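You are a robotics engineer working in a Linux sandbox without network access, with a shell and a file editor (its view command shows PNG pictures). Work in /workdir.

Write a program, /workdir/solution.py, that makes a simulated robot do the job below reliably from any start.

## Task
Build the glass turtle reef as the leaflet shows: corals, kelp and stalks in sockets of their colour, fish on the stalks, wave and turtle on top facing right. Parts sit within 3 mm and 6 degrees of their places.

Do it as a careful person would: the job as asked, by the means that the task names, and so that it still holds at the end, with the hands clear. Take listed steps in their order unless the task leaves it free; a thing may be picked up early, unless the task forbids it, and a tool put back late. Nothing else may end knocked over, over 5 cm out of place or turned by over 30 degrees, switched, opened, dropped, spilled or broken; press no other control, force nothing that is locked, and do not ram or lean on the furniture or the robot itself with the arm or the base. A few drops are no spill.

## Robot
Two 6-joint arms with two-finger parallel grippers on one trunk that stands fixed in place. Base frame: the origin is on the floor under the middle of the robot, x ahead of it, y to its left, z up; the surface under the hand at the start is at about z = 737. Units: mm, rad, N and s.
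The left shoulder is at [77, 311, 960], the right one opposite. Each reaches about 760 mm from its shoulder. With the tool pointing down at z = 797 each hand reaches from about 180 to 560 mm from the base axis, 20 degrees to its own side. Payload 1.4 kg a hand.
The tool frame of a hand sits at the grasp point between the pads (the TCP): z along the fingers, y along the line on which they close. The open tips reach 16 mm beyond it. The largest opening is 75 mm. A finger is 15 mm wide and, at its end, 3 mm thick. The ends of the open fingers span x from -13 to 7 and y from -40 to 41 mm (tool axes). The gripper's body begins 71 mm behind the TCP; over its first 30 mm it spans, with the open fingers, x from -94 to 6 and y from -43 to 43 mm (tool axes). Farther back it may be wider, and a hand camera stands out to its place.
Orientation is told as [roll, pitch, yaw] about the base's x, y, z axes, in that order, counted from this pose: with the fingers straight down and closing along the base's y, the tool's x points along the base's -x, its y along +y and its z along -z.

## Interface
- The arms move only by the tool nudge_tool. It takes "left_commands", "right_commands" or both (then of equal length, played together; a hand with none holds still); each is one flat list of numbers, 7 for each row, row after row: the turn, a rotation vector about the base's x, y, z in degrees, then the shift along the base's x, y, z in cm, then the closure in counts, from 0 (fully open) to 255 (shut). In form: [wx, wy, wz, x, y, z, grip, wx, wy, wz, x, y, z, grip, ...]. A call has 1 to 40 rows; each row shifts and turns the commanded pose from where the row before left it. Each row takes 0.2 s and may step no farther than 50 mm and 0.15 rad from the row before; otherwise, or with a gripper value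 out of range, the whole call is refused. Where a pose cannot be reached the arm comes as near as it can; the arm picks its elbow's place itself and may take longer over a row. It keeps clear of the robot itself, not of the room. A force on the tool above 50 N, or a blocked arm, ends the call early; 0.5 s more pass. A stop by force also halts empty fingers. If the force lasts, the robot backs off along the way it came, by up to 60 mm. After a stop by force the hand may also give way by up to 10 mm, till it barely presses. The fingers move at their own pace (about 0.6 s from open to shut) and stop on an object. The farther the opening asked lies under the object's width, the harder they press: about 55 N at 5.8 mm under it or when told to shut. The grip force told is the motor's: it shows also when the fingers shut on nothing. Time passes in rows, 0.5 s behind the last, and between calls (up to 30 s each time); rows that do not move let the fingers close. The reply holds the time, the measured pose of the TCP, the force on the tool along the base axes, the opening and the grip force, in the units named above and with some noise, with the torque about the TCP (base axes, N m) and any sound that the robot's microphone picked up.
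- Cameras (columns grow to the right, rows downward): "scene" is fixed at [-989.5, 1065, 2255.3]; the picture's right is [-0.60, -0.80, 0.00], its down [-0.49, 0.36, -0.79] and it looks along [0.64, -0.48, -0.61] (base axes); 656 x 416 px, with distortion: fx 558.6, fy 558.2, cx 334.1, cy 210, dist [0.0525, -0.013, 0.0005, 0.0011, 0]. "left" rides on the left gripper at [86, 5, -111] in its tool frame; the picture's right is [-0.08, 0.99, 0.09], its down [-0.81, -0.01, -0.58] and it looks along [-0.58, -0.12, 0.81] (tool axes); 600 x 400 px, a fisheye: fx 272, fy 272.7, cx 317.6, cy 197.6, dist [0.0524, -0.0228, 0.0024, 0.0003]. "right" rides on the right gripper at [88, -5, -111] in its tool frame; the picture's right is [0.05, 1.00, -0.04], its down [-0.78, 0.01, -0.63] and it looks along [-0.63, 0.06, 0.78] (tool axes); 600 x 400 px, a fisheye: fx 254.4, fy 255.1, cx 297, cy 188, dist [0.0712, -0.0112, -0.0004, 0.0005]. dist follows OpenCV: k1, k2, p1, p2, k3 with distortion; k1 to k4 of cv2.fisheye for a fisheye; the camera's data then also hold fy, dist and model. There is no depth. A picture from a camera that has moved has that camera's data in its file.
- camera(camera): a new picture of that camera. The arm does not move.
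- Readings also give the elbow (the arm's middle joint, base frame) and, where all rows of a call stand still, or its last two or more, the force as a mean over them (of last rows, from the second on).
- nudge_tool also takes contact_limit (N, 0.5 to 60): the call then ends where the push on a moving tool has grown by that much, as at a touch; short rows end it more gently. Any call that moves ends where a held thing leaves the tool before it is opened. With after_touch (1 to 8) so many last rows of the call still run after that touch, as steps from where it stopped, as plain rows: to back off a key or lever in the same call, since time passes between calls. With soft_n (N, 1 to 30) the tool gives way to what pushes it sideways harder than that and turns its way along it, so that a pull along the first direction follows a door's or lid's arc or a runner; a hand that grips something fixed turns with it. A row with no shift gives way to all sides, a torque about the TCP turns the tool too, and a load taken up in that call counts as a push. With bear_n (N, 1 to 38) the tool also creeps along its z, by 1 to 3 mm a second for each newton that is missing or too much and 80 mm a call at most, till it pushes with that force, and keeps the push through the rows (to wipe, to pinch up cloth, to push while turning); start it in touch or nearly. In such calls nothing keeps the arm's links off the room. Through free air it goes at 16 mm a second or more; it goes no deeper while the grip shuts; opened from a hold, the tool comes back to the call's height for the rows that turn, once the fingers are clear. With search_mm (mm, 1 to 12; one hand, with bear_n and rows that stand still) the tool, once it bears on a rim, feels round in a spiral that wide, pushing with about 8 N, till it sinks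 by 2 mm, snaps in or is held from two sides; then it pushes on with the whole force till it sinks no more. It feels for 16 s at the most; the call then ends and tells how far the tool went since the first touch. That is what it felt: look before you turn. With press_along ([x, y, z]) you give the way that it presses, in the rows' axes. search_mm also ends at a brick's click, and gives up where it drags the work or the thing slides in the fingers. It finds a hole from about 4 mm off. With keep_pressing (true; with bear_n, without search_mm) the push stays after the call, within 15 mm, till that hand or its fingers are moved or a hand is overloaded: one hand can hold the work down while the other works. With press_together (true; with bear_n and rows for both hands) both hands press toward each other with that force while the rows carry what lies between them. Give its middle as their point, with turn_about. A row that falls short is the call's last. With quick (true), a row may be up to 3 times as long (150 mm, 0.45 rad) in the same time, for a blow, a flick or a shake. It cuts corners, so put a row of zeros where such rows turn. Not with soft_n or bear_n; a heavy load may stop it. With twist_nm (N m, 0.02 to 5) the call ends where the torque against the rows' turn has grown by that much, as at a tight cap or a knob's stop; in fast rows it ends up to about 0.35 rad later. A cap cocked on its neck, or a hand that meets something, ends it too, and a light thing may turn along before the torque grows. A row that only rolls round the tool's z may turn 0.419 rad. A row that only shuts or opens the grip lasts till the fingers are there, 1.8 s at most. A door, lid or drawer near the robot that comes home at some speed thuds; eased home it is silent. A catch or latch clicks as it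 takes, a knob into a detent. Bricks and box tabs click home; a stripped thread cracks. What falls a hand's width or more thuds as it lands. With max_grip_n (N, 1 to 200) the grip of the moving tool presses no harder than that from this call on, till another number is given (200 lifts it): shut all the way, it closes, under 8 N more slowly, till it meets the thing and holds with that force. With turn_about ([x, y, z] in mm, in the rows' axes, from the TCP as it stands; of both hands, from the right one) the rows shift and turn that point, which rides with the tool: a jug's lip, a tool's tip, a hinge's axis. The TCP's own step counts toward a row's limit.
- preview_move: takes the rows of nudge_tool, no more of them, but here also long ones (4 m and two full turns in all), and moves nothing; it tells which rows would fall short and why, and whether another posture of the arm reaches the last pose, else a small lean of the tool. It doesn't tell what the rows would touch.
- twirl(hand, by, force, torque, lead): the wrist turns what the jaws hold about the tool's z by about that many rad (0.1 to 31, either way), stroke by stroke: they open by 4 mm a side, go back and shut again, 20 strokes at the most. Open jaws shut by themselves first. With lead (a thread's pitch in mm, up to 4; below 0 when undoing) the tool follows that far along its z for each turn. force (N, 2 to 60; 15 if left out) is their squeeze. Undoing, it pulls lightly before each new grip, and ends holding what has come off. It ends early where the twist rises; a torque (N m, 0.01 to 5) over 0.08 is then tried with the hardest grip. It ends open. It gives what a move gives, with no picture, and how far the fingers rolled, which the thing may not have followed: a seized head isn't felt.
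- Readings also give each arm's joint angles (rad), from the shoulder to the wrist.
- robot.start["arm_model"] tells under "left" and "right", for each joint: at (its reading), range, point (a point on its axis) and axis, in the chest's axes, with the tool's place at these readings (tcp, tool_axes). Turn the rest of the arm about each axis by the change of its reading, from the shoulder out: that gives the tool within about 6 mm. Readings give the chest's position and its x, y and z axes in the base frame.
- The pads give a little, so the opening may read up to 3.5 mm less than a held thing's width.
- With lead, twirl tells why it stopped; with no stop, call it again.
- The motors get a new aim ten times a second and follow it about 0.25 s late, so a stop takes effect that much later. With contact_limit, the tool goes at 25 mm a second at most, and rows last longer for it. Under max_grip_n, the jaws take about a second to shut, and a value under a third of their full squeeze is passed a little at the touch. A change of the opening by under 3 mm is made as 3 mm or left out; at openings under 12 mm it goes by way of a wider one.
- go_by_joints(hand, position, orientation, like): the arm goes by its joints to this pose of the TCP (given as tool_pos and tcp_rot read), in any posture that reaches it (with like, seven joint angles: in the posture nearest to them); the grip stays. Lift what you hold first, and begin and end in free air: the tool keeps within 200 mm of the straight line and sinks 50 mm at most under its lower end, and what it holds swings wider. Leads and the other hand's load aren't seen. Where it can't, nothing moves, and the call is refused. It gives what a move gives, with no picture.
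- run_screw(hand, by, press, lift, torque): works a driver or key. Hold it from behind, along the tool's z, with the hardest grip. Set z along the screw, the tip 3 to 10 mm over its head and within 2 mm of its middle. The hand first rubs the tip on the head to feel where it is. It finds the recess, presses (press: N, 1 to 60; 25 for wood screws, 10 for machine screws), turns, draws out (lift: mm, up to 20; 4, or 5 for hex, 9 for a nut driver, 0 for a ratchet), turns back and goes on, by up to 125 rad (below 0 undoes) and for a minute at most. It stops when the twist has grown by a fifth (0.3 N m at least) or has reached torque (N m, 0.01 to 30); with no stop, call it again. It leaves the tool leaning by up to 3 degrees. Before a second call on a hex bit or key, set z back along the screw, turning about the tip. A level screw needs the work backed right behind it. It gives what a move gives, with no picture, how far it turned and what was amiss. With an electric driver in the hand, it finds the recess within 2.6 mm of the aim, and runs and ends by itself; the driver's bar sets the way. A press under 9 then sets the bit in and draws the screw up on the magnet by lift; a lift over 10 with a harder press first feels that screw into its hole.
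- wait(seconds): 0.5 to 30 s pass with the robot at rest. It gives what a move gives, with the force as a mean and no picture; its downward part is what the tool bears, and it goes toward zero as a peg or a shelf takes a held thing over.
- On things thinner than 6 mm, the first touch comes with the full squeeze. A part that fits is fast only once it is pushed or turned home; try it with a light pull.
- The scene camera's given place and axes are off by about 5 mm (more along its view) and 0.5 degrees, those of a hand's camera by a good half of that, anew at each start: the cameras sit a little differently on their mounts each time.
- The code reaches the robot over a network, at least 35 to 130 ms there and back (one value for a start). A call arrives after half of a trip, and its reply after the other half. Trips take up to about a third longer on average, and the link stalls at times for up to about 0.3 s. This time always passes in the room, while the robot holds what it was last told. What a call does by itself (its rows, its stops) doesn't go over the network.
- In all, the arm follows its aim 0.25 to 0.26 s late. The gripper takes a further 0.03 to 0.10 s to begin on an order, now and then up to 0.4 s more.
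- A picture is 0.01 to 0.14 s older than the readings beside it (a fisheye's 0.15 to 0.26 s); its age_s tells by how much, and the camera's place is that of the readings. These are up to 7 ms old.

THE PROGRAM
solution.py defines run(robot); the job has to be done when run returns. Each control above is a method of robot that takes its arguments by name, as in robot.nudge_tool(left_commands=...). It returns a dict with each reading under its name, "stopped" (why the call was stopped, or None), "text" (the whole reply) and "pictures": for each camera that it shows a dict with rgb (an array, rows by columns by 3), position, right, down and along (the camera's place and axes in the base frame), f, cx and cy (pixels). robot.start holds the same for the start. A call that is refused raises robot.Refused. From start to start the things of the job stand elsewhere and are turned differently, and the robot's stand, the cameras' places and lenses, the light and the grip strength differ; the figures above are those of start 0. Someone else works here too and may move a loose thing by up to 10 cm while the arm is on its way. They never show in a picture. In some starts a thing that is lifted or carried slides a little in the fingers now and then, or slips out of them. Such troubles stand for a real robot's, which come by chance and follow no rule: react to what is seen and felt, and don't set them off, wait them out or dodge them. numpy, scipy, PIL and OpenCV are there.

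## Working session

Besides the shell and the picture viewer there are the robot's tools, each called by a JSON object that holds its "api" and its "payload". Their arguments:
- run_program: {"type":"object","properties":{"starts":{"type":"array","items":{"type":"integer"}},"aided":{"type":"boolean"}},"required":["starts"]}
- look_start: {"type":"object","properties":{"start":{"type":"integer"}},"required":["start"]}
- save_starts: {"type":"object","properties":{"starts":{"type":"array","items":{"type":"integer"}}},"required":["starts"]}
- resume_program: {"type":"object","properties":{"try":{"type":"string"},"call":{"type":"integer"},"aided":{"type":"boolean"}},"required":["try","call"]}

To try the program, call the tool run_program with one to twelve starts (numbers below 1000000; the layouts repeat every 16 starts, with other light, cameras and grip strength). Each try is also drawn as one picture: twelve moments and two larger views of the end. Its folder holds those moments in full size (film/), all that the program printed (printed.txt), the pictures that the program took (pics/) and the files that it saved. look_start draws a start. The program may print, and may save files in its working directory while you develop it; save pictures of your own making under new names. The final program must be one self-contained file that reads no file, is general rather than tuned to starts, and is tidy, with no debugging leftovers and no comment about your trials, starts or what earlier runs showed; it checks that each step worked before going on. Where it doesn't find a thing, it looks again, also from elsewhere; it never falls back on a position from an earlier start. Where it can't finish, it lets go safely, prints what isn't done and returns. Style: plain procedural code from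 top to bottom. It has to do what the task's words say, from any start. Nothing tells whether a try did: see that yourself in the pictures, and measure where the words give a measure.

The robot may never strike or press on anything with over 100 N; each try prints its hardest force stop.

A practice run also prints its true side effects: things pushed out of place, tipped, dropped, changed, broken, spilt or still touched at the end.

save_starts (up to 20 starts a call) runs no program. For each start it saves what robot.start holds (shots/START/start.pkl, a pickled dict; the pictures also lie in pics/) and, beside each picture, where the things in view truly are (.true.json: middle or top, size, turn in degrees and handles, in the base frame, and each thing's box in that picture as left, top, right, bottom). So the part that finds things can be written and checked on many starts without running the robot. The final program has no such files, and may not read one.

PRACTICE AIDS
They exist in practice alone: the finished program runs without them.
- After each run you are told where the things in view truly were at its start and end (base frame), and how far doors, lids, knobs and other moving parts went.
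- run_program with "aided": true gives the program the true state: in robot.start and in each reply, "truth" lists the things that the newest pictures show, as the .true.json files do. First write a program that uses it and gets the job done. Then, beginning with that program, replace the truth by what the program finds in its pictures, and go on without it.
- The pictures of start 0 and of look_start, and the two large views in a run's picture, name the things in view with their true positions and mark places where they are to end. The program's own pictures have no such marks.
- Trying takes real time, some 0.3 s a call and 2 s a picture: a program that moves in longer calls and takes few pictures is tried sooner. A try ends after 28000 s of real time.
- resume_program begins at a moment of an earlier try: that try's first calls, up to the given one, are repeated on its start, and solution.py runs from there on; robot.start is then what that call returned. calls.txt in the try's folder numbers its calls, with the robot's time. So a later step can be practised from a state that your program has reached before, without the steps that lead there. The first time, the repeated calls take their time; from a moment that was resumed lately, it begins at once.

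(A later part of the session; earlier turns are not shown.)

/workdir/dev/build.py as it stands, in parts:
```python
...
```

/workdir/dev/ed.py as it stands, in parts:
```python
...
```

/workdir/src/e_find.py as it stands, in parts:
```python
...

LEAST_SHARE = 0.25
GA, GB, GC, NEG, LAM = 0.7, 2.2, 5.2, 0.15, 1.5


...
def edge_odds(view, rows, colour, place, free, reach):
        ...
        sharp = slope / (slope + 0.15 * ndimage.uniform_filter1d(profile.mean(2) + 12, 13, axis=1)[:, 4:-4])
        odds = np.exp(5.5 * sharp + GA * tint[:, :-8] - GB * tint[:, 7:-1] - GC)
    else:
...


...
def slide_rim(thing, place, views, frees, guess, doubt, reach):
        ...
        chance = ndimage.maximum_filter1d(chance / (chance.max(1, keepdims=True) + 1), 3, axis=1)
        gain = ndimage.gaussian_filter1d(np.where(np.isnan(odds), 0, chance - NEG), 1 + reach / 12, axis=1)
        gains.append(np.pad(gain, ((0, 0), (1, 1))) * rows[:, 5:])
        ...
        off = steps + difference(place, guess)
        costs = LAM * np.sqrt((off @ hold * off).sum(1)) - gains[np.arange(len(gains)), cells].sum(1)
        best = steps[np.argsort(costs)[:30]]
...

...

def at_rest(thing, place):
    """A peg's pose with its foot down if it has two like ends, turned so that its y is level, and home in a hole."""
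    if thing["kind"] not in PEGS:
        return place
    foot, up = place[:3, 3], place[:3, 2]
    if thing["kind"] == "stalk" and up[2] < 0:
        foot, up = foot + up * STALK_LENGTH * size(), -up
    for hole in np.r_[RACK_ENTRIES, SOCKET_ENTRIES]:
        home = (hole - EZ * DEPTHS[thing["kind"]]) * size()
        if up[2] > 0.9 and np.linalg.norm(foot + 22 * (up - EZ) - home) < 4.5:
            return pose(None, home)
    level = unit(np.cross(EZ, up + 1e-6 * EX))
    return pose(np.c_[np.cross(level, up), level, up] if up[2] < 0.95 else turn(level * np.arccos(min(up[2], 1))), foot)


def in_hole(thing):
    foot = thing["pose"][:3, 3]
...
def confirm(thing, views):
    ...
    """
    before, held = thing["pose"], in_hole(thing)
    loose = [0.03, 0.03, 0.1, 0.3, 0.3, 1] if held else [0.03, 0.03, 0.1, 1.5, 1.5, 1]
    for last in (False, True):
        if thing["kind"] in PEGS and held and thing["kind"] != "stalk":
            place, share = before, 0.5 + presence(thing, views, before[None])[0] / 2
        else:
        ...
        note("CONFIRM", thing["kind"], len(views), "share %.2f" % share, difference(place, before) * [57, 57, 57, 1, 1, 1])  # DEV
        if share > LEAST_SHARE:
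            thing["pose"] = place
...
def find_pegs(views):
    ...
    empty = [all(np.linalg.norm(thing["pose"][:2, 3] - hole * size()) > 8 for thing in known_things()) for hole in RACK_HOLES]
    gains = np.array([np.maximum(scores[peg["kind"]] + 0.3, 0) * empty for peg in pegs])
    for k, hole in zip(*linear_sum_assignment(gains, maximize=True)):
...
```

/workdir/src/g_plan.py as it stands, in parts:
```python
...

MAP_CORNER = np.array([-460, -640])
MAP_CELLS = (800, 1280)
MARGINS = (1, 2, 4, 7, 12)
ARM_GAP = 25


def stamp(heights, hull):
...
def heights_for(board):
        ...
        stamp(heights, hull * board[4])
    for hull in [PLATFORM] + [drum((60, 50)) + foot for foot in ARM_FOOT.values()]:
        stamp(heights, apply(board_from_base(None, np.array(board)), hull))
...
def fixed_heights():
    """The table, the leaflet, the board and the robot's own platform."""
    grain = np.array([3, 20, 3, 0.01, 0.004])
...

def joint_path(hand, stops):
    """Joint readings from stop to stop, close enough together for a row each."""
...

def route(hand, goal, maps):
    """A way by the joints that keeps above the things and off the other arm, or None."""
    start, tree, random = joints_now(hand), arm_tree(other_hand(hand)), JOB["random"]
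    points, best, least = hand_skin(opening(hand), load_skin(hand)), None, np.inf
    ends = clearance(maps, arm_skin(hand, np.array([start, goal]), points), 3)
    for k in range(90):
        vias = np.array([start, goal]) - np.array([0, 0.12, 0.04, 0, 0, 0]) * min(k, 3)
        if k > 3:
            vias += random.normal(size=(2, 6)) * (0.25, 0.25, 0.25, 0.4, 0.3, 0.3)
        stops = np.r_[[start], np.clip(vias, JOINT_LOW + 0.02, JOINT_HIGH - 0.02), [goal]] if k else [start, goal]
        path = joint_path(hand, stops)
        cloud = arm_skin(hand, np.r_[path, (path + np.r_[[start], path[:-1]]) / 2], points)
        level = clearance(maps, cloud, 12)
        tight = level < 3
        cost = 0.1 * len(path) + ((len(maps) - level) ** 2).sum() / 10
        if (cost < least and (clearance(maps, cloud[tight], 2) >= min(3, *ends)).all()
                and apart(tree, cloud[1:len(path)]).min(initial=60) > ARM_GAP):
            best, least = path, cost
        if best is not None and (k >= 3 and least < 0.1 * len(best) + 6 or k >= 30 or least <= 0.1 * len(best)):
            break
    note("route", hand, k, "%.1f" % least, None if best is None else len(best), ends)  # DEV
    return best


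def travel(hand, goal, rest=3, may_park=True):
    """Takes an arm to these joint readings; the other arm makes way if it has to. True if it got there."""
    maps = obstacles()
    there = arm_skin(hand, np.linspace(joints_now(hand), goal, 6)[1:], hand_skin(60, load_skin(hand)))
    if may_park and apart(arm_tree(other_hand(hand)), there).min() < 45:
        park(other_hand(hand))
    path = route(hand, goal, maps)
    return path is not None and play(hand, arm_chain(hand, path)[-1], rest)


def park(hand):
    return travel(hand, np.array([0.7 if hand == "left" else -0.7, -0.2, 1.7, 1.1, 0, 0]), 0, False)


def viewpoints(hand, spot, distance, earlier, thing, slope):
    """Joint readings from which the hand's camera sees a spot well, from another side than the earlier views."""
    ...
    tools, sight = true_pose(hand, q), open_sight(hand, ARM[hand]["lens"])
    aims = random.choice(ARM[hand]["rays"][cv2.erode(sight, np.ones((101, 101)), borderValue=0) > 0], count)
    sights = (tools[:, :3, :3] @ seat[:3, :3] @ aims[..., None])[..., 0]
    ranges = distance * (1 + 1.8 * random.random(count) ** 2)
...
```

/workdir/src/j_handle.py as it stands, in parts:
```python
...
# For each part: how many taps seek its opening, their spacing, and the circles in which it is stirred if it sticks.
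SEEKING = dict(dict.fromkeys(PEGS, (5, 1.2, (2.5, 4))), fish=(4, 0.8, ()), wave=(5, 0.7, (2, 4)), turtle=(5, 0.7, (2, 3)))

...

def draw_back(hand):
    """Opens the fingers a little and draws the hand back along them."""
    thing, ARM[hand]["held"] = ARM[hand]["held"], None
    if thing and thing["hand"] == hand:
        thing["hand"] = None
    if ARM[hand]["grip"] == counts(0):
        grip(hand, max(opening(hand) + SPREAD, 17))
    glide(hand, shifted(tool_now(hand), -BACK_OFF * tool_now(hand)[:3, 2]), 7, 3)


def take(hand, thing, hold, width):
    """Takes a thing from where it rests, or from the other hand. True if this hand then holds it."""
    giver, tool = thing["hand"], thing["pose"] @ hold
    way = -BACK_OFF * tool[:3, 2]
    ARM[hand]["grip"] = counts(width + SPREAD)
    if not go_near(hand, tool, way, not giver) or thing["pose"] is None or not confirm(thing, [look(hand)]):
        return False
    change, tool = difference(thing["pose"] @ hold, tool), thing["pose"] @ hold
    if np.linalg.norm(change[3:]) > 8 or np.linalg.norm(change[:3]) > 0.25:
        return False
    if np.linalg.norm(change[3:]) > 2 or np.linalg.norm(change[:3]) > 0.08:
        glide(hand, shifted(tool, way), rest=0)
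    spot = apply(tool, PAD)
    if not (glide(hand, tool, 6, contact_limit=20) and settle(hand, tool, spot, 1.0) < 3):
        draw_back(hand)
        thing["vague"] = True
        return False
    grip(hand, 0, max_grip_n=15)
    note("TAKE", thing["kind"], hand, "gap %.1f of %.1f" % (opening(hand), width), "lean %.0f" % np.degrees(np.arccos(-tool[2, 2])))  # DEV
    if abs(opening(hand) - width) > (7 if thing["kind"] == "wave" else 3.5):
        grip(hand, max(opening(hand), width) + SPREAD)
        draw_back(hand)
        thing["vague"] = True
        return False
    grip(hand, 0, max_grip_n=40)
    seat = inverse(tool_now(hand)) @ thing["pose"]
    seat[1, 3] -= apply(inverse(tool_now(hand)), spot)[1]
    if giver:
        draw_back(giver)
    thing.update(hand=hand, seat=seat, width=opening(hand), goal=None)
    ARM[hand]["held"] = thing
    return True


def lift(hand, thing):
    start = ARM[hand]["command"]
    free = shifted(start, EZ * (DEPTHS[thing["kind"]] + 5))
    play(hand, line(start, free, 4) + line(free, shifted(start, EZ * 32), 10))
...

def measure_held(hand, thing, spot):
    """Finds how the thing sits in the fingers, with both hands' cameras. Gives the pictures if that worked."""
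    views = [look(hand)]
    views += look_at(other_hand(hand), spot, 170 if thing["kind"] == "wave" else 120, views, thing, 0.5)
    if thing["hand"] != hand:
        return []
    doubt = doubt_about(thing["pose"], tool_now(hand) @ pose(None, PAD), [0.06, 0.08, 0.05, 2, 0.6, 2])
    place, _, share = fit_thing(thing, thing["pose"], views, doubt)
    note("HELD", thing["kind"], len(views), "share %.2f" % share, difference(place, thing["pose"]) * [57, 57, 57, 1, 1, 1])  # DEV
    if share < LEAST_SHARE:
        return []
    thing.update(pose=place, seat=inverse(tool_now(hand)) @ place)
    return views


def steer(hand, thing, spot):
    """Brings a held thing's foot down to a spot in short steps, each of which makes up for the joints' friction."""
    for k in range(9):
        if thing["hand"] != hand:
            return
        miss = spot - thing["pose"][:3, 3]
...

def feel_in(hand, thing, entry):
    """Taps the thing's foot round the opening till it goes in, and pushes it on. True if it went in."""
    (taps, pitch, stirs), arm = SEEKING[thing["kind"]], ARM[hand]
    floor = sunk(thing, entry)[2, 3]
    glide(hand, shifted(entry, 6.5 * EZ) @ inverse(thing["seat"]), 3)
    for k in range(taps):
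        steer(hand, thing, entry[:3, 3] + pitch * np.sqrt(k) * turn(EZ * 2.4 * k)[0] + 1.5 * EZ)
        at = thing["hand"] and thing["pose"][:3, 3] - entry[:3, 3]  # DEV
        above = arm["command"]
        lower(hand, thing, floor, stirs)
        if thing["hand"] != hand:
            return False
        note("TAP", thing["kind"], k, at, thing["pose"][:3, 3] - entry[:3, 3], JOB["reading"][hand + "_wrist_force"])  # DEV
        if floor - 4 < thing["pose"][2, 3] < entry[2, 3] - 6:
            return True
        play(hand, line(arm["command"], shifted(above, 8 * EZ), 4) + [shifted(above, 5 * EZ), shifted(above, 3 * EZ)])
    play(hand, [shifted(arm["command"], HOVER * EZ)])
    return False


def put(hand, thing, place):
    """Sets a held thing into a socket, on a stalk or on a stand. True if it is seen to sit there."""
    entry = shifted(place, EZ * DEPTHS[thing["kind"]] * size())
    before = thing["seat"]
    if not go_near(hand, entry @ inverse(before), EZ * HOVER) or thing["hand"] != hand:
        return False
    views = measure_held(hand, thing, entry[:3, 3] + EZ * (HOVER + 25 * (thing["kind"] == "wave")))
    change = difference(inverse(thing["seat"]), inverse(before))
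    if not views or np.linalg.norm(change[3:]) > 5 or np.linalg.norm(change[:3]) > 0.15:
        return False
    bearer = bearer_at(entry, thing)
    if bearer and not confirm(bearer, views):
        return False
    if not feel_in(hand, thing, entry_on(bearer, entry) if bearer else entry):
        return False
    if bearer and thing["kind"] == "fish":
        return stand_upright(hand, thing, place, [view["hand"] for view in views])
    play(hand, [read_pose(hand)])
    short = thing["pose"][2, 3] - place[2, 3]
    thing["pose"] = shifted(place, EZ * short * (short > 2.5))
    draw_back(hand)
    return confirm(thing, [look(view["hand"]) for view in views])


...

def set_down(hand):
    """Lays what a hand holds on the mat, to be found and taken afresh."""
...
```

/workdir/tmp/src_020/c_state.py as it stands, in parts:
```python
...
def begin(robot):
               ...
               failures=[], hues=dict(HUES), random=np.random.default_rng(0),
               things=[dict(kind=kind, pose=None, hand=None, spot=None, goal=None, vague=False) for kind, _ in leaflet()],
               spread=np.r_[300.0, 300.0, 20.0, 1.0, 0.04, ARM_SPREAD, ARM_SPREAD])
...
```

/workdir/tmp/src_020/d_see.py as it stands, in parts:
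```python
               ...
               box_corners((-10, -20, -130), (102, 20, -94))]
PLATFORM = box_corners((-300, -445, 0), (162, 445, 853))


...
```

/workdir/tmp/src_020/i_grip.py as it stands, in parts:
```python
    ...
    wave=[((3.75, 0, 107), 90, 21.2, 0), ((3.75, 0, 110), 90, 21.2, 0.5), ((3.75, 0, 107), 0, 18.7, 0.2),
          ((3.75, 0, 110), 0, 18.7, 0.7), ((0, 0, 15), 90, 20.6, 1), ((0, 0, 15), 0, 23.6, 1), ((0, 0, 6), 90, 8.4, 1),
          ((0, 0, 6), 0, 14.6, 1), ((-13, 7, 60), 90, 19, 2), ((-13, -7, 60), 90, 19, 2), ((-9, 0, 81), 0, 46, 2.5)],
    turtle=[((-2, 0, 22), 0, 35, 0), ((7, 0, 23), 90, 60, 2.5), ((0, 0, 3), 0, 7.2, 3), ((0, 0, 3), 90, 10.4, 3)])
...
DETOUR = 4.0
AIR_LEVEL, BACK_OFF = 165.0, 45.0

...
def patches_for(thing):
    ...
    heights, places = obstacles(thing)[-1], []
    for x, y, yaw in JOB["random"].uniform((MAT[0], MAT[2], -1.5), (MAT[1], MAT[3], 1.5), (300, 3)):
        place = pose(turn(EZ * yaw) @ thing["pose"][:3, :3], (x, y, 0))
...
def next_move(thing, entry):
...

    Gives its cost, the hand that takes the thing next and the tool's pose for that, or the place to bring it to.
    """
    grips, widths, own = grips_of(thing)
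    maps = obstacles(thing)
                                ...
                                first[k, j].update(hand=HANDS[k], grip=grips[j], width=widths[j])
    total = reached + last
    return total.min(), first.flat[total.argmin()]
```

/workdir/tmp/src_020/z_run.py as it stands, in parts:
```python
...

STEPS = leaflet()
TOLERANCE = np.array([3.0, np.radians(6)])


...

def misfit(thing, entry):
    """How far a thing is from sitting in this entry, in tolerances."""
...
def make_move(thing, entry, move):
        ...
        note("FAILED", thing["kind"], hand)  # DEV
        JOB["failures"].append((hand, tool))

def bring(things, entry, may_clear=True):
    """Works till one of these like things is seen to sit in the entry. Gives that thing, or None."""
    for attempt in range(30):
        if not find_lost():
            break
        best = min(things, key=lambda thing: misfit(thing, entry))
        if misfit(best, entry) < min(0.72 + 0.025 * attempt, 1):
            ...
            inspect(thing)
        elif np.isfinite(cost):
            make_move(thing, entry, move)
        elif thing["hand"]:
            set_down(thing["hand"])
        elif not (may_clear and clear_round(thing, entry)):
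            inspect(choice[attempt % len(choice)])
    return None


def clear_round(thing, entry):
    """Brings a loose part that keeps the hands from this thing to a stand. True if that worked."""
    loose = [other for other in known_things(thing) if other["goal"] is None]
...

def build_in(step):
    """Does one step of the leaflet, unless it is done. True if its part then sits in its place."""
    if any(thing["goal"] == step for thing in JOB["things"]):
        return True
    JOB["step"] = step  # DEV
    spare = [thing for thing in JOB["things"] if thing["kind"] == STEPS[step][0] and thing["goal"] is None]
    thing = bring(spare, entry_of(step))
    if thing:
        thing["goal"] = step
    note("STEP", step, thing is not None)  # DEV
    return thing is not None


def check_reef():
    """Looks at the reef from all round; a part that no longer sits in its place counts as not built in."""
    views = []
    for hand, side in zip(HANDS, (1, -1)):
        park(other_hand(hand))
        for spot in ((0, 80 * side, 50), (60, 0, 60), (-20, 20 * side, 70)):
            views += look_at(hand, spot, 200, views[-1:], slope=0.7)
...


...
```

```bash
cd /workdir && python3 - <<'E'
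exec(open('dev/ed.py').read())
# --- vision constants
sub('e_find','LEAST_SHARE = 0.25\nGA, GB, GC, NEG, LAM = 0.7, 2.2, 5.2, 0.15, 1.5\n','LEAST_SHARE = dict(dict.fromkeys(SHAPES, 0.3), wave=0.38)\n')
sub('e_find','GA * tint[:, :-8] - GB * tint[:, 7:-1] - GC','0.7 * tint[:, :-8] - 2.2 * tint[:, 7:-1] - 5.2')
sub('e_find','chance - NEG','chance - 0.15'); sub('e_find','LAM * np.sqrt','1.5 * np.sqrt')
sub('e_find','share > LEAST_SHARE:','share > LEAST_SHARE[thing["kind"]]:',0)
redef('at_rest','''
def at_rest(thing, place):
    """The pose that a thing seen in this pose must have: home in its hole, or a peg with its foot down and its y level."""
    foot, up = place[:3, 3], place[:3, 2]
    if thing["kind"] == "stalk" and up[2] < 0:
        foot, up = foot + up * STALK_LENGTH * size(), -up
    holes = dict(dict.fromkeys(PEGS, np.r_[RACK_ENTRIES, SOCKET_ENTRIES]), wave=(MOUND_SLOT, WAVE_STAND))
    for hole in holes.get(thing["kind"], ()):
        home = (hole - EZ * DEPTHS[thing["kind"]]) * size()
        if up[2] > 0.9 and np.linalg.norm(foot + 22 * (up - EZ) - home) < 4.5:
            return pose(turn(EZ * np.copysign(np.pi / 2, place[1, 0])), home)
    if thing["kind"] not in PEGS:
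        return place
    level = unit(np.cross(EZ, up + 1e-6 * EX))
    return pose(np.c_[np.cross(level, up), level, up] if up[2] < 0.95 else turn(level * np.arccos(min(up[2], 1))), foot)
''')
sub('e_find','return pose(turn(EZ * np.copysign(np.pi / 2, place[1, 0])), home)','return pose(None if thing["kind"] in PEGS else turn(EZ * np.copysign(np.pi / 2, place[1, 0])), home)')
sub('e_find','''    before, held = thing["pose"], in_hole(thing)
    loose = [0.03, 0.03, 0.1, 0.3, 0.3, 1] if held else [0.03, 0.03, 0.1, 1.5, 1.5, 1]
    for last in (False, True):
        if thing["kind"] in PEGS and held and thing["kind"] != "stalk":
''','''    before, loose = thing["pose"], [0.03, 0.03, 0.1, 1.5, 1.5, 1]
    if in_hole(thing):
        loose = [0.012, 0.012, 0.02, 0.3, 0.3, 0.5] if thing["kind"] == "wave" else [0.03, 0.03, 0.1, 0.3, 0.3, 1]
    for last in (False, True):
        if thing["kind"] in PEGS and in_hole(thing) and thing["kind"] != "stalk":
''')
sub('e_find','''    gains = np.array([np.maximum(scores[peg["kind"]] + 0.3, 0) * empty for peg in pegs])''','''    gains = np.array([np.maximum(scores[peg["kind"]] + (0.3 if peg["spot"] is None else -0.2), 0) * empty for peg in pegs])''')
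# --- moving
redef('play','''
def rows_for(hand, path):
    rows = []
    for last, aim in zip([ARM[hand]["command"], *path], path):
        step = difference(aim, last)
        rows += [*np.degrees(step[:3]).round(4), *(step[3:] / 10).round(4), ARM[hand]["grip"]]
    return {hand + "_commands": [float(value) for value in rows]}


def in_reach(hand, path):
    """Asks the robot whether the arm can go through these poses without meeting itself or a joint's end."""
    thinned = path[::-(len(path) // 40 + 1)][::-1]
    text = JOB["robot"].preview_move(**rows_for(hand, thinned))["text"]
    "fall short" in text and note("PREVIEW", text)  # DEV
    return "fall short" not in text


def play(hand, path, rest=1, **options):
    """Runs through poses of the motors, one a row; True if the hand was not stopped on the way."""
    arm = ARM[hand]
    path = list(path) or [arm["command"]]
    path += [path[-1]] * rest
    for first in range(0, len(path), 40):
        part, q = path[first:first + 40], arm_joints(hand, read_pose(hand))[0]
        JOB["reading"] = JOB["robot"].nudge_tool(**rows_for(hand, part), **options)
        arm["command"] = part[-1]
        arm["slack"] = np.clip(arm["slack"] + q - arm_joints(hand, read_pose(hand))[0], -PLAY, PLAY)
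        lag = difference(arm["command"], read_pose(hand))
        note(" move", hand, len(part), "at", tool_now(hand)[:3, 3], "lag", lag[3:], "%.1f" % np.degrees(np.linalg.norm(lag[:3])), "F", JOB["reading"][hand + "_wrist_force"], "gap", opening(hand), JOB["reading"][hand + "_grasp_force"], JOB["reading"]["stopped"] or "", extra_text(JOB["reading"]))  # DEV
        for each in HANDS:
            follow_load(each)
        if JOB["reading"]["stopped"] or "out of reach" in JOB["reading"]["text"] or np.linalg.norm(lag[3:]) > 25:
            arm["command"] = read_pose(hand)
            return False
    return True
''')
sub('d_see','PLATFORM = box_corners((-300, -445, 0), (162, 445, 853))','PLATFORM = box_corners((-300, -445, 0), (162, 445, 853))\nMAST = box_corners((-120, -65, 0), (35, 65, 1600))')
sub('g_plan','MAP_CORNER = np.array([-460, -640])\nMAP_CELLS = (800, 1280)','MAP_CORNER = np.array([-680, -640])\nMAP_CELLS = (1020, 1280)')
sub('g_plan','ARM_GAP = 25\n','ARM_GAP = 25\nUNDER_HEAD = 630\n')
sub('g_plan','[PLATFORM] + [drum','[PLATFORM, MAST] + [drum')
sub('g_plan',"the board and the robot's own platform.","the board and the robot's own platform and mast.")
redef('route','''
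def route(hand, goal, maps):
    """Poses on a way by the joints that keeps above the things and off the robot itself, or None."""
    ends, tree, random = np.array([joints_now(hand), goal]), arm_tree(other_hand(hand)), JOB["random"]
    points, tools = hand_skin(opening(hand), load_skin(hand)), arm_chain(hand, ends)[-1]
    backed = arm_joints(hand, shifted(tools, -BACK_OFF * tools[:, :3, 2]))[0]
    levels, gaps = clearance(maps, arm_skin(hand, ends, points), 3), apart(tree, arm_skin(hand, ends, points))
    best, least, refusals = None, np.inf, 0
    for k in range(90):
        vias = (backed if k > 3 and k % 2 == 0 else ends) - np.array([0, 0.12, 0.04, 0, 0, 0]) * (k % 4 if k < 12 else 3)
        if k > 4:
            vias += random.normal(size=(2, 6)) * (0.25, 0.25, 0.25, 0.4, 0.3, 0.3) * min(k / 15, 1)
        stops = np.r_[ends[:1], np.clip(vias, JOINT_LOW + 0.02, JOINT_HIGH - 0.02), ends[1:]] if k else ends
        path = joint_path(hand, stops)
        poses, rows = arm_chain(hand, path)[-1], np.arange(len(path))
        cloud = arm_skin(hand, np.r_[path, (path + np.r_[ends[:1], path[:-1]]) / 2], points)
        level = clearance(maps, cloud, 12)
        cost = 0.1 * len(path) + ((len(maps) - level) ** 2).sum() / 10
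        keep_off = np.minimum(np.minimum(gaps[0] + 5 * rows, gaps[1] + 5 * rows[::-1]) - 3, ARM_GAP)
        if (cost < least and (clearance(maps, cloud[level < 3], 2) >= min(3, *levels)).all()
                and cloud[..., 2].max() < UNDER_HEAD and abs(arm_joints(hand, poses)[0] - path).max() < 0.01
                and (apart(tree, cloud[:len(path)]) > keep_off).all()):
            if in_reach(hand, poses):
                best, least = poses, cost
            else:
                refusals += 1
        if refusals > 4 or best is not None and (k >= 30 or least <= 0.1 * len(best) + 6 * (k >= 3)):
            break
    note("route", hand, k, "%.1f" % least, None if best is None else len(best), levels, gaps)  # DEV
    return best
''')
redef('travel','''
def travel(hand, goal, rest=3, may_park=True):
    """Takes an arm to these joint readings; the other arm makes way if it has to. True if it got there."""
    there = arm_skin(hand, np.linspace(joints_now(hand), goal, 6)[1:], hand_skin(60, load_skin(hand)))
    if may_park and apart(arm_tree(other_hand(hand)), there).min() < 45:
        park(other_hand(hand))
    path = route(hand, goal, obstacles())
    if path is None or not play(hand, path, rest):
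        return False
    lag = difference(path[-1], read_pose(hand))
    if np.linalg.norm(lag[3:]) < 10 and np.linalg.norm(lag[:3]) < 0.045:
        return True
    ARM[hand]["command"] = read_pose(hand)
    return play(hand, line(read_pose(hand), path[-1], 10), rest)
''')
sub('i_grip','AIR_LEVEL, BACK_OFF = 165.0, 45.0','AIR_LEVEL = 165.0')
sub('g_plan','UNDER_HEAD = 630\n','UNDER_HEAD = 630\nBACK_OFF = 45.0\n')
sub('g_plan','''    aims = random.choice(ARM[hand]["rays"][cv2.erode(sight, np.ones((101, 101)), borderValue=0) > 0], count)
''','''    border = cv2.distanceTransform(np.pad(sight, 1), cv2.DIST_L2, 3)[1:-1, 1:-1]
    aims = random.choice(ARM[hand]["rays"][border > (90 if thing and thing["kind"] == "wave" else 55)], count)
''')
sub('i_grip','((0, 0, 15), 90, 20.6, 1), ((0, 0, 15), 0, 23.6, 1), ((0, 0, 6), 90, 8.4, 1),\n          ((0, 0, 6), 0, 14.6, 1), ((-13, 7, 60), 90, 19, 2), ((-13, -7, 60), 90, 19, 2), ((-9, 0, 81), 0, 46, 2.5)]',
 '((0, 0, 13), 90, 20.8, 1), ((0, 0, 14), 0, 26, 3), ((0, 0, 6), 90, 9, 1),\n          ((0, 0, 6), 0, 15, 1), ((-13, 7, 60), 90, 20, 2), ((-13, -7, 60), 90, 20, 2), ((-9, 0, 81), 0, 47, 2.5)]')
E
python3 - <<'E'
exec(open('/workdir/dev/lib.py').read())
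at('020_start55',895)
for gap in (20,30,58):
    JOB['reading']['left_opening']=gap
    s=open_sight('left',ARM['left']['lens']); b=cv2.distanceTransform(np.pad(s, 1), cv2.DIST_L2, 3)
    print(gap,b.max(),(b>90).sum(),(b>55).sum(),cv2.erode(s, np.ones((101, 101)), borderValue=0).sum())
print(arm_skin('left',np.array([0.7,-0.2,1.7,1.1,0,0]),hand_skin(60))[:,2].max(), arm_skin('left',np.array([-0.3, 0.15, 1.55, 1.1, 0, 0.1]),hand_skin(60))[:,2].max())
E
```

```text
20 127.01518 14337 62143 55310
30 123.77776 13022 60668 53548
58 114.60016 8080 53263 46131
604.45593 564.7366
```

```bash
cd /workdir && python3 - <<'E'
exec(open('dev/ed.py').read())
sub('g_plan','UNDER_HEAD = 630\n','')
sub('g_plan','cloud[..., 2].max() < UNDER_HEAD and','not near_head(cloud) and')
sub('g_plan','def joint_path(','''def near_head(points):
    x, y, z = apply(inverse(board_from_base()), points[points[..., 2] > 550]).T
    return ((x < 130) & (abs(y) < 160) & (z > 1370)).any()


def joint_path(''')
# --- handling
sub('j_h','SEEKING = dict(dict.fromkeys(PEGS, (5, 1.2, (2.5, 4))), fish=(4, 0.8, ()), wave=(5, 0.7, (2, 4)), turtle=(5, 0.7, (2, 3)))',
 'SEEKING = dict(dict.fromkeys(PEGS, (5, 1.0, (2.5, 4))), fish=(7, 0.5, ()), wave=(8, 0.6, (1.5, 2)), turtle=(7, 0.55, (2, 3)))')
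redef('take','''
def take(hand, thing, hold, width):
    """Takes a thing from where it rests, or from the other hand. True if this hand then holds it."""
    giver, tool = thing["hand"], thing["pose"] @ hold
    way = -BACK_OFF * tool[:3, 2]
    ARM[hand]["grip"] = counts(width + SPREAD)
    if not go_near(hand, tool, way, not giver) or thing["pose"] is None or not (confirm(thing, [look(hand)]) or giver):
        return False
    change, tool = difference(thing["pose"] @ hold, tool), thing["pose"] @ hold
    if (np.linalg.norm(change[3:]) > 8 or np.linalg.norm(change[:3]) > 0.25
            or not in_reach(hand, line(ARM[hand]["command"], motor_pose(hand, tool), 12))):
        return False
    if np.linalg.norm(change[3:]) > 2 or np.linalg.norm(change[:3]) > 0.08:
        glide(hand, shifted(tool, way), rest=0)
    spot = apply(tool, PAD)
    if not (glide(hand, tool, 6, contact_limit=20) and settle(hand, tool, spot, 1.0) < 3 and thing["hand"] == giver):
        draw_back(hand)
        thing["vague"] = True
        return False
    grip(hand, 0, max_grip_n=15)
    note("TAKE", thing["kind"], hand, "gap %.1f of %.1f" % (opening(hand), width), "lean %.0f" % np.degrees(np.arccos(min(1, -tool[2, 2]))), apply(hold, PAD))  # DEV
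    if abs(opening(hand) - width) > (5 if thing["kind"] == "wave" else 3.5) or thing["pose"] is None:
        grip(hand, max(opening(hand), width) + SPREAD)
        draw_back(hand)
        thing["vague"] = True
        return False
    seat = inverse(tool_now(hand)) @ thing["pose"]
    seat[1, 3] -= apply(inverse(tool_now(hand)), spot)[1]
    if giver:
        ARM[giver]["held"] = None
    thing.update(hand=hand, seat=seat, width=opening(hand), goal=None)
    ARM[hand]["held"] = thing
    grip(hand, 0, max_grip_n=40)
    if giver:
        draw_back(giver)
    return thing["hand"] == hand
''')
redef('draw_back','''
def draw_back(hand):
    """Opens the fingers a little and draws the hand back along them."""
    thing, ARM[hand]["held"] = ARM[hand]["held"], None
    if thing:
        thing["hand"] = None
    if ARM[hand]["grip"] == counts(0):
        grip(hand, max(opening(hand) + SPREAD, 17))
    glide(hand, shifted(tool_now(hand), -BACK_OFF * tool_now(hand)[:3, 2]), 7, 3)
''')
redef('measure_held','''
def measure_held(hand, thing, spot):
    """Finds how the thing sits in the fingers, with both hands' cameras. Gives the pictures if that worked."""
    views, wave, least = [look(hand)], thing["kind"] == "wave", LEAST_SHARE[thing["kind"]]
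    for last in (False, True):
        views += look_at(other_hand(hand), spot, 170 if wave else 120, views, thing, 0.5)
        if thing["hand"] != hand:
            return []
        pads, fits = tool_now(hand) @ pose(None, PAD), []
        for swing in (0, 0.25, -0.25, 0.5, -0.5, 0.8, -0.8):
            if not fits or last and fits[0][2] < least + 0.07:
                guess = pads @ pose(turn(EY * swing)) @ inverse(pads) @ thing["pose"]
                fits.append(fit_thing(thing, guess, views, doubt_about(guess, pads, [0.06, 0.08, 0.05, 2, 0.6, 2])))
        place, doubt, share = max(fits, key=lambda fit: fit[2] + 0.08 * (fit is fits[0]))
        note("HELD" if last or share > least and doubt[3, 3] + doubt[4, 4] < 1 and not (wave or thing["misses"]) else "held", thing["kind"], len(views), "share %.2f" % share, "sd %.1f" % np.sqrt(doubt[3, 3] + doubt[4, 4]), difference(place, thing["pose"]) * [57, 57, 57, 1, 1, 1])  # DEV
        if share > least and (last or doubt[3, 3] + doubt[4, 4] < 1 and not (wave or thing["misses"])):
            thing.update(pose=place, seat=inverse(tool_now(hand)) @ place)
            return views
    return []
''')
redef('lower','''
def lower(hand, thing, entry):
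    """Lowers a held thing step by step, stirring it where it sticks, till something bears it."""
    arm, stirs, floor = ARM[hand], list(SEEKING[thing["kind"]][2]), sunk(thing, entry)[2, 3]
    sag, load = arm["command"][2, 3] - read_pose(hand)[2, 3], JOB["reading"][hand + "_wrist_force"][2]
    while thing["hand"] == hand and thing["pose"][2, 3] > floor - 4:
        aim, height = arm["command"], thing["pose"][2, 3]
        push, force = read_pose(hand)[2, 3] + sag - aim[2, 3], JOB["reading"][hand + "_wrist_force"][2] - load
        if push < 7 and force < 4.5:
            path = line(aim, shifted(aim, -EZ * np.clip(9 - push, 2, 4.5 if floor + 4 < height < entry[2, 3] - 2 else 3)), 1.8)
        elif stirs and floor + 2 < height < entry[2, 3] + (-1.5 if thing["kind"] == "wave" else 3):
            radius = stirs.pop(0)
            path = [shifted(aim, radius * turn(EZ * k * np.pi / 3)[0]) for k in range(7)] + [aim]
        else:
            break
        if not play(hand, path):
            break
''')
redef('feel_in','''
def feel_in(hand, thing, entry):
    """Taps the thing's foot round the opening till it goes in, and pushes it on. True if it went in."""
    (taps, pitch, _), arm, depth = SEEKING[thing["kind"]], ARM[hand], DEPTHS[thing["kind"]] * size()
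    first = JOB["random"].uniform(0, 2 * np.pi)
    glide(hand, shifted(entry, 6.5 * EZ) @ inverse(thing["seat"]), 3)
    for k in range(taps):
        steer(hand, thing, entry[:3, 3] + pitch * np.sqrt(k) * turn(EZ * (first + 2.4 * k))[0] + 1.5 * EZ)
        at = thing["hand"] and thing["pose"][:3, 3] - entry[:3, 3]  # DEV
        above = arm["command"]
        lower(hand, thing, entry)
        if thing["hand"] != hand:
            return False
        note("TAP", thing["kind"], k, at, thing["pose"][:3, 3] - entry[:3, 3], JOB["reading"][hand + "_wrist_force"])  # DEV
        if 0.6 * depth < entry[2, 3] - thing["pose"][2, 3] < depth + 4:
            return True
        play(hand, line(arm["command"], shifted(above, 8 * EZ), 4) + [shifted(above, 5 * EZ), shifted(above, 3 * EZ)])
    play(hand, [shifted(arm["command"], HOVER * EZ)])
    return False
''')
redef('put','''
def put(hand, thing, place):
    """Sets a held thing into a socket, on a stalk or on a stand. True if it is seen to sit there."""
    entry = shifted(place, EZ * DEPTHS[thing["kind"]] * size())
    before = thing["seat"]
    if not go_near(hand, entry @ inverse(before), EZ * HOVER) or thing["hand"] != hand:
        return False
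    views = measure_held(hand, thing, entry[:3, 3] + EZ * (HOVER + 40 * (thing["kind"] == "wave")))
    change = difference(inverse(thing["seat"]), inverse(before))
    if not views or np.linalg.norm(change[3:]) > 5 or np.linalg.norm(change[:3]) > 0.15:
        return False
    bearer, watchers = bearer_at(entry, thing), sorted({view["hand"] for view in views})
    if bearer and not confirm(bearer, views) or not feel_in(hand, thing, entry_on(bearer, entry) if bearer else entry):
        return False
    if bearer and thing["kind"] == "fish":
        return stand_upright(hand, thing, place, watchers)
    play(hand, [read_pose(hand)])
    if thing["hand"] != hand:
        return False
    draw_back(hand)
    thing["pose"] = place
    return confirm(thing, [look(watcher) for watcher in watchers])
''')
redef('set_down','''
def set_down(hand, entry=None):
    """Lays what a hand holds on the mat, if it can in a place from which there is a way to the entry."""
    for _ in range(3):
        thing = ARM[hand]["held"]
        if not thing:
            break
        maps, h, options = obstacles(thing), HANDS.index(hand), []
        for place in patches_for(thing):
            costs, tools = rate(thing, place, inverse(thing["seat"])[None], np.array([opening(hand)]), maps, loose=True)
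            options += [(costs[h, 0], tools[h, 0], place)] * int(np.isfinite(costs[h, 0]))
        options.sort(key=lambda option: option[0])
        useful = (option for option in options[:15] if entry is None or np.isfinite(cost_from(thing, option[2], entry)))
        tool = next(useful, options[0])[1] if options else None
        if options and go_near(hand, tool, 20 * EZ) and thing["hand"] == hand:
            glide(hand, tool, 2, contact_limit=8)
            draw_back(hand)
            lose(thing)
''')
sub('i_grip','''    total = reached + last
    return total.min(), first.flat[total.argmin()]''','''    total = reached + last
    return total.min(), first.flat[(total if np.isfinite(total.min()) else reached).argmin()]


def cost_from(thing, place, entry):
    """The cost of getting a thing into the entry if it rested in this place."""
    now = dict(thing)
    thing.update(pose=place, hand=None)
    cost = next_move(thing, entry)[0]
    thing.update(now)
    return cost''')
sub('i_grip','''or the place to bring it to.
''','''or the place to bring it to.
    If there is no way, the move is the easiest one that picks the thing up.
''')
sub('i_grip','(MAT[0], MAT[2], -1.5), (MAT[1], MAT[3], 1.5), (300, 3)','(MAT[0], MAT[2], -np.pi), (MAT[1], MAT[3], np.pi), (500, 3)')
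sub('c_state','goal=None, vague=False) for kind, _ in leaflet()],','goal=None, vague=False, misses=0)\n                       for kind, _ in leaflet()],')
sub('z_run','''        JOB["failures"].append((hand, tool))''','''        thing["misses"] += 1
        JOB["failures"].append((hand, tool))''')
sub('z_run','''        elif np.isfinite(cost):
            make_move(thing, entry, move)
        elif thing["hand"]:
            set_down(thing["hand"])
        elif not (may_clear and clear_round(thing, entry)):
            inspect(choice[attempt % len(choice)])
''','''        elif np.isfinite(cost):
            make_move(thing, entry, move)
        elif thing["hand"]:
            set_down(thing["hand"], entry)
        elif may_clear and clear_round(thing, entry):
            continue
        elif move:
            make_move(thing, entry, move)
        else:
            inspect(choice[attempt % len(choice)])
''')
redef('check_reef','''
def check_reef():
    """Looks at the reef from all round; a part that no longer sits in its place counts as not built in.

    A fish or a turtle in its place vouches for the stalk or the wave under it.
    """
    views, vouched = [], []
    for hand, side in zip(HANDS, (1, -1)):
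        park(other_hand(hand))
        for spot in ((0, 80 * side, 50), (60, 0, 60), (-20, 20 * side, 90)):
            views += look_at(hand, spot, 200, views[-1:], slope=0.7)
    for thing in known_things()[::-1]:
        step = thing["goal"]
        if views and step not in vouched and confirm(thing, views) and misfit(thing, entry_of(step)) > 0.9:
            inspect(thing)
            thing["goal"] = step if misfit(thing, entry_of(step)) < 1 else None
        bearer = bearer_at(entry_of(step), thing)
        if bearer and thing["goal"] is not None:
            vouched.append(bearer["goal"])
''')
E
grep -n "failures" src/*.py
```

```text
src/c_state.py:35:               failures=[], hues=dict(HUES), random=np.random.default_rng(0),
src/i_grip.py:78:        for failed in (tool for who, tool in JOB["failures"] if who == hand):
src/z_run.py:39:        JOB["failures"].append((hand, tool))
```

```bash
cd /workdir && python3 - <<'E'
exec(open('dev/ed.py').read())
sub('z_run','''    for attempt in range(30):
        if not find_lost():
            break
''','''    before = steps_left()
    for attempt in range(24):
        if not find_lost() or steps_left() != before:
            break
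''')
sub('z_run','def misfit(','''def steps_left():
    return [step for step in range(len(STEPS)) if all(thing["goal"] != step for thing in JOB["things"])]


def misfit(''')
redef('build_in','''
def build_in(step):
    """Does one step of the leaflet. True if its part then sits in its place."""
    JOB["step"] = step  # DEV
    for hand in HANDS:
        if ARM[hand]["held"] and ARM[hand]["held"]["kind"] != STEPS[step][0]:
            set_down(hand)
    spare = [thing for thing in JOB["things"] if thing["kind"] == STEPS[step][0] and thing["goal"] is None]
    thing = bring(spare, entry_of(step))
    if thing:
        thing["goal"] = step
    note("STEP", step, thing is not None)  # DEV
    return thing is not None
''')
sub('z_run','''        if bearer and thing["goal"] is not None:
            vouched.append(bearer["goal"])
''','''        if bearer and thing["goal"] is not None:
            vouched.append(bearer["goal"])
    return not steps_left()
''')
sub('z_run','''        for _ in range(3):
            if all(build_in(step) for step in range(len(STEPS))):
                check_reef()
            if all(thing["goal"] is not None for thing in JOB["things"]):
                break
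''','''        for _ in range(SETBACKS):
            while steps_left() and build_in(steps_left()[0]):
                pass
            if not steps_left() and check_reef():
                break
''')
sub('z_run','''    done = [thing["goal"] for thing in JOB["things"]]
    missing = [kind for step, (kind, _) in enumerate(STEPS) if step not in done]
''','''    missing = [STEPS[step][0] for step in steps_left()]
''')
sub('z_run','STEPS = leaflet()\n','STEPS = leaflet()\nSETBACKS = 5\n')
E
cat dev/t_find.py; cat dev/surveys | tr '\n' ' '; export OMP_NUM_THREADS=1; time (cat dev/surveys | xargs -n 10 -P 2 python3 dev/t_find.py 2>&1 | cut -c1-200)
```

```text
exec(open('dev/lib.py').read())
import time
LOG=[]
def note(*a): LOG.append(a)
def survey(run):
    R=restore('runs/'+run); JOB['things']=[dict(kind=kind, pose=None, hand=None, spot=None, goal=None,vague=False) for kind, _ in leaflet()]
    return [v for v in R['views'][:12 if run>'015' else 14] if v['located']]
if __name__=='__main__':
  for run in sys.argv[1:]:
    V=survey(run); LOG.clear(); t0=time.time(); learn_colours(V); find_things(V); T,s=truth(int(run.split('start')[1])); out=[]
    for k,p,_ in T:
        d=min([np.linalg.norm((np.vstack(hulls_of(t)).max(0)+np.vstack(hulls_of(t)).min(0))/2-p) for t in known_things() if t['kind']==k]+[999])
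        if d>4: out.append('%s%s off %.0f'%(k,p.round().astype(int),d))
    sc={}
    for a in LOG:
        if a[0]=='peg' and float(a[3])>-.3: sc[a[1][:4]]=min(sc.get(a[1][:4],9),float(a[3]))
    H=JOB['hues']
    print(run[-2:],'%.0fs'%(time.time()-t0),[round(H[c][0]) for c in('pink','red','orange','yellow')],*sc.values(),'|',*['%s:%s'%(a[1][:4],a[3][6:]) for a in LOG if a[0]=='search'],'|',[t['kind'] for t in JOB['things'] if t['pose'] is None] or '',*out,flush=True)
017_start33 017_start34 017_start35 017_start38 016_start18 016_start19 009_start16 009_start17 010_start20 010_start21 010_start22 010_start23 010_start24 010_start25 010_start26 011_start27 010_start28 013_start29 010_start30 011_start39 33 10s [-12, 6, 19, 42] 0.85 0.63 0.77 0.75 0.69 0.8 | wave:0.54 stal:0.81 stal:0.89 | 
22 11s [-13, 6, 24, 46] 0.81 0.85 0.88 0.77 0.72 0.73 | wave:0.60 stal:0.94 | 
34 9s [-4, 15, 25, 47] 0.78 0.74 0.65 0.84 0.79 0.81 | wave:0.77 stal:0.83 | 
23 12s [-6, 7, 18, 41] 0.78 0.87 0.92 0.89 0.79 0.87 | wave:0.66 stal:0.95 | 
35 8s [-17, 2, 23, 44] 0.8 0.8 0.79 0.62 0.73 0.72 | wave:0.52 stal:0.87 | 
38 8s [-11, -3, 15, 40] 0.73 0.59 0.74 0.63 0.56 0.83 | wave:0.42 stal:0.70 | 
24 13s [-8, 1, 20, 44] 0.87 0.77 0.79 0.71 0.79 0.89 | wave:0.74 stal:0.89 stal:0.94 | 
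25 7s [-12, 8, 24, 47] 0.78 0.68 0.73 0.63 0.43 0.74 | wave:0.74 | 
18 8s [-4, 12, 19, 41] 0.73 0.75 0.75 0.58 0.71 0.73 | wave:0.74 stal:0.88 | 
19 7s [-4, 11, 19, 41] 0.72 0.63 0.79 0.53 0.65 0.81 | wave:0.55 stal:0.80 | 
26 11s [-6, 12, 21, 44] 0.7 0.52 0.69 0.76 0.47 0.62 | wave:0.53 stal:0.88 | 
27 8s [-4, 9, 26, 49] 0.58 0.3 0.52 0.5 0.63 0.65 | wave:0.47 fish:0.72 stal:0.84 | 
16 12s [-7, 12, 18, 43] 0.74 0.54 0.74 0.16 0.63 0.73 | wave:0.59 stal:0.94 stal:0.91 | 
28 11s [-17, 10, 23, 46] 0.84 0.86 0.81 0.52 0.85 0.86 | wave:0.65 stal:0.96 | 
17 11s [1, 8, 28, 49] 0.83 0.67 0.79 0.72 0.56 0.79 | wave:0.42 stal:0.90 stal:0.66 | 
29 7s [-11, 6, 21, 43] 0.77 0.74 0.83 0.79 0.78 0.84 | wave:0.55 stal:0.96 | 
20 9s [-6, 10, 24, 46] 0.42 0.75 0.9 0.61 0.0 0.74 | wave:0.55 fish:0.79 stal:0.77 | 
21 10s [-11, 9, 23, 47] 0.89 0.84 0.86 0.83 0.72 0.83 | wave:0.68 | 
30 13s [2, 14, 25, 49] 0.83 0.83 0.79 0.69 0.7 0.85 | wave:0.57 stal:0.74 stal:0.84 | 
39 8s [-16, 12, 24, 45] 0.77 0.63 0.76 0.79 0.66 0.78 | wave:0.54 stal:0.96 | 
real	1m44.593s
user	3m1.831s
sys	0m15.473s
```

```bash
cd /workdir && cat > dev/x_wave.py <<'E'
_LIMIT=1300
def run(robot):
    begin(robot)
    views = look_round(find_board())
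    learn_colours(views)
    find_things(views)
    JOB["things"] += [dict(kind=STEPS[k][0], pose=sunk(dict(kind=STEPS[k][0]), entry_of(k)), hand=None, spot=None, goal=k, vague=False, misses=0) for k in range(18)]
    build_in(18) and build_in(19)
    for hand in HANDS:
        park(hand)
E
python3 dev/build.py dev/x_wave.py && python3 -m pyflakes solution.py 2>/dev/null | head
```

```text
2099 lines
```

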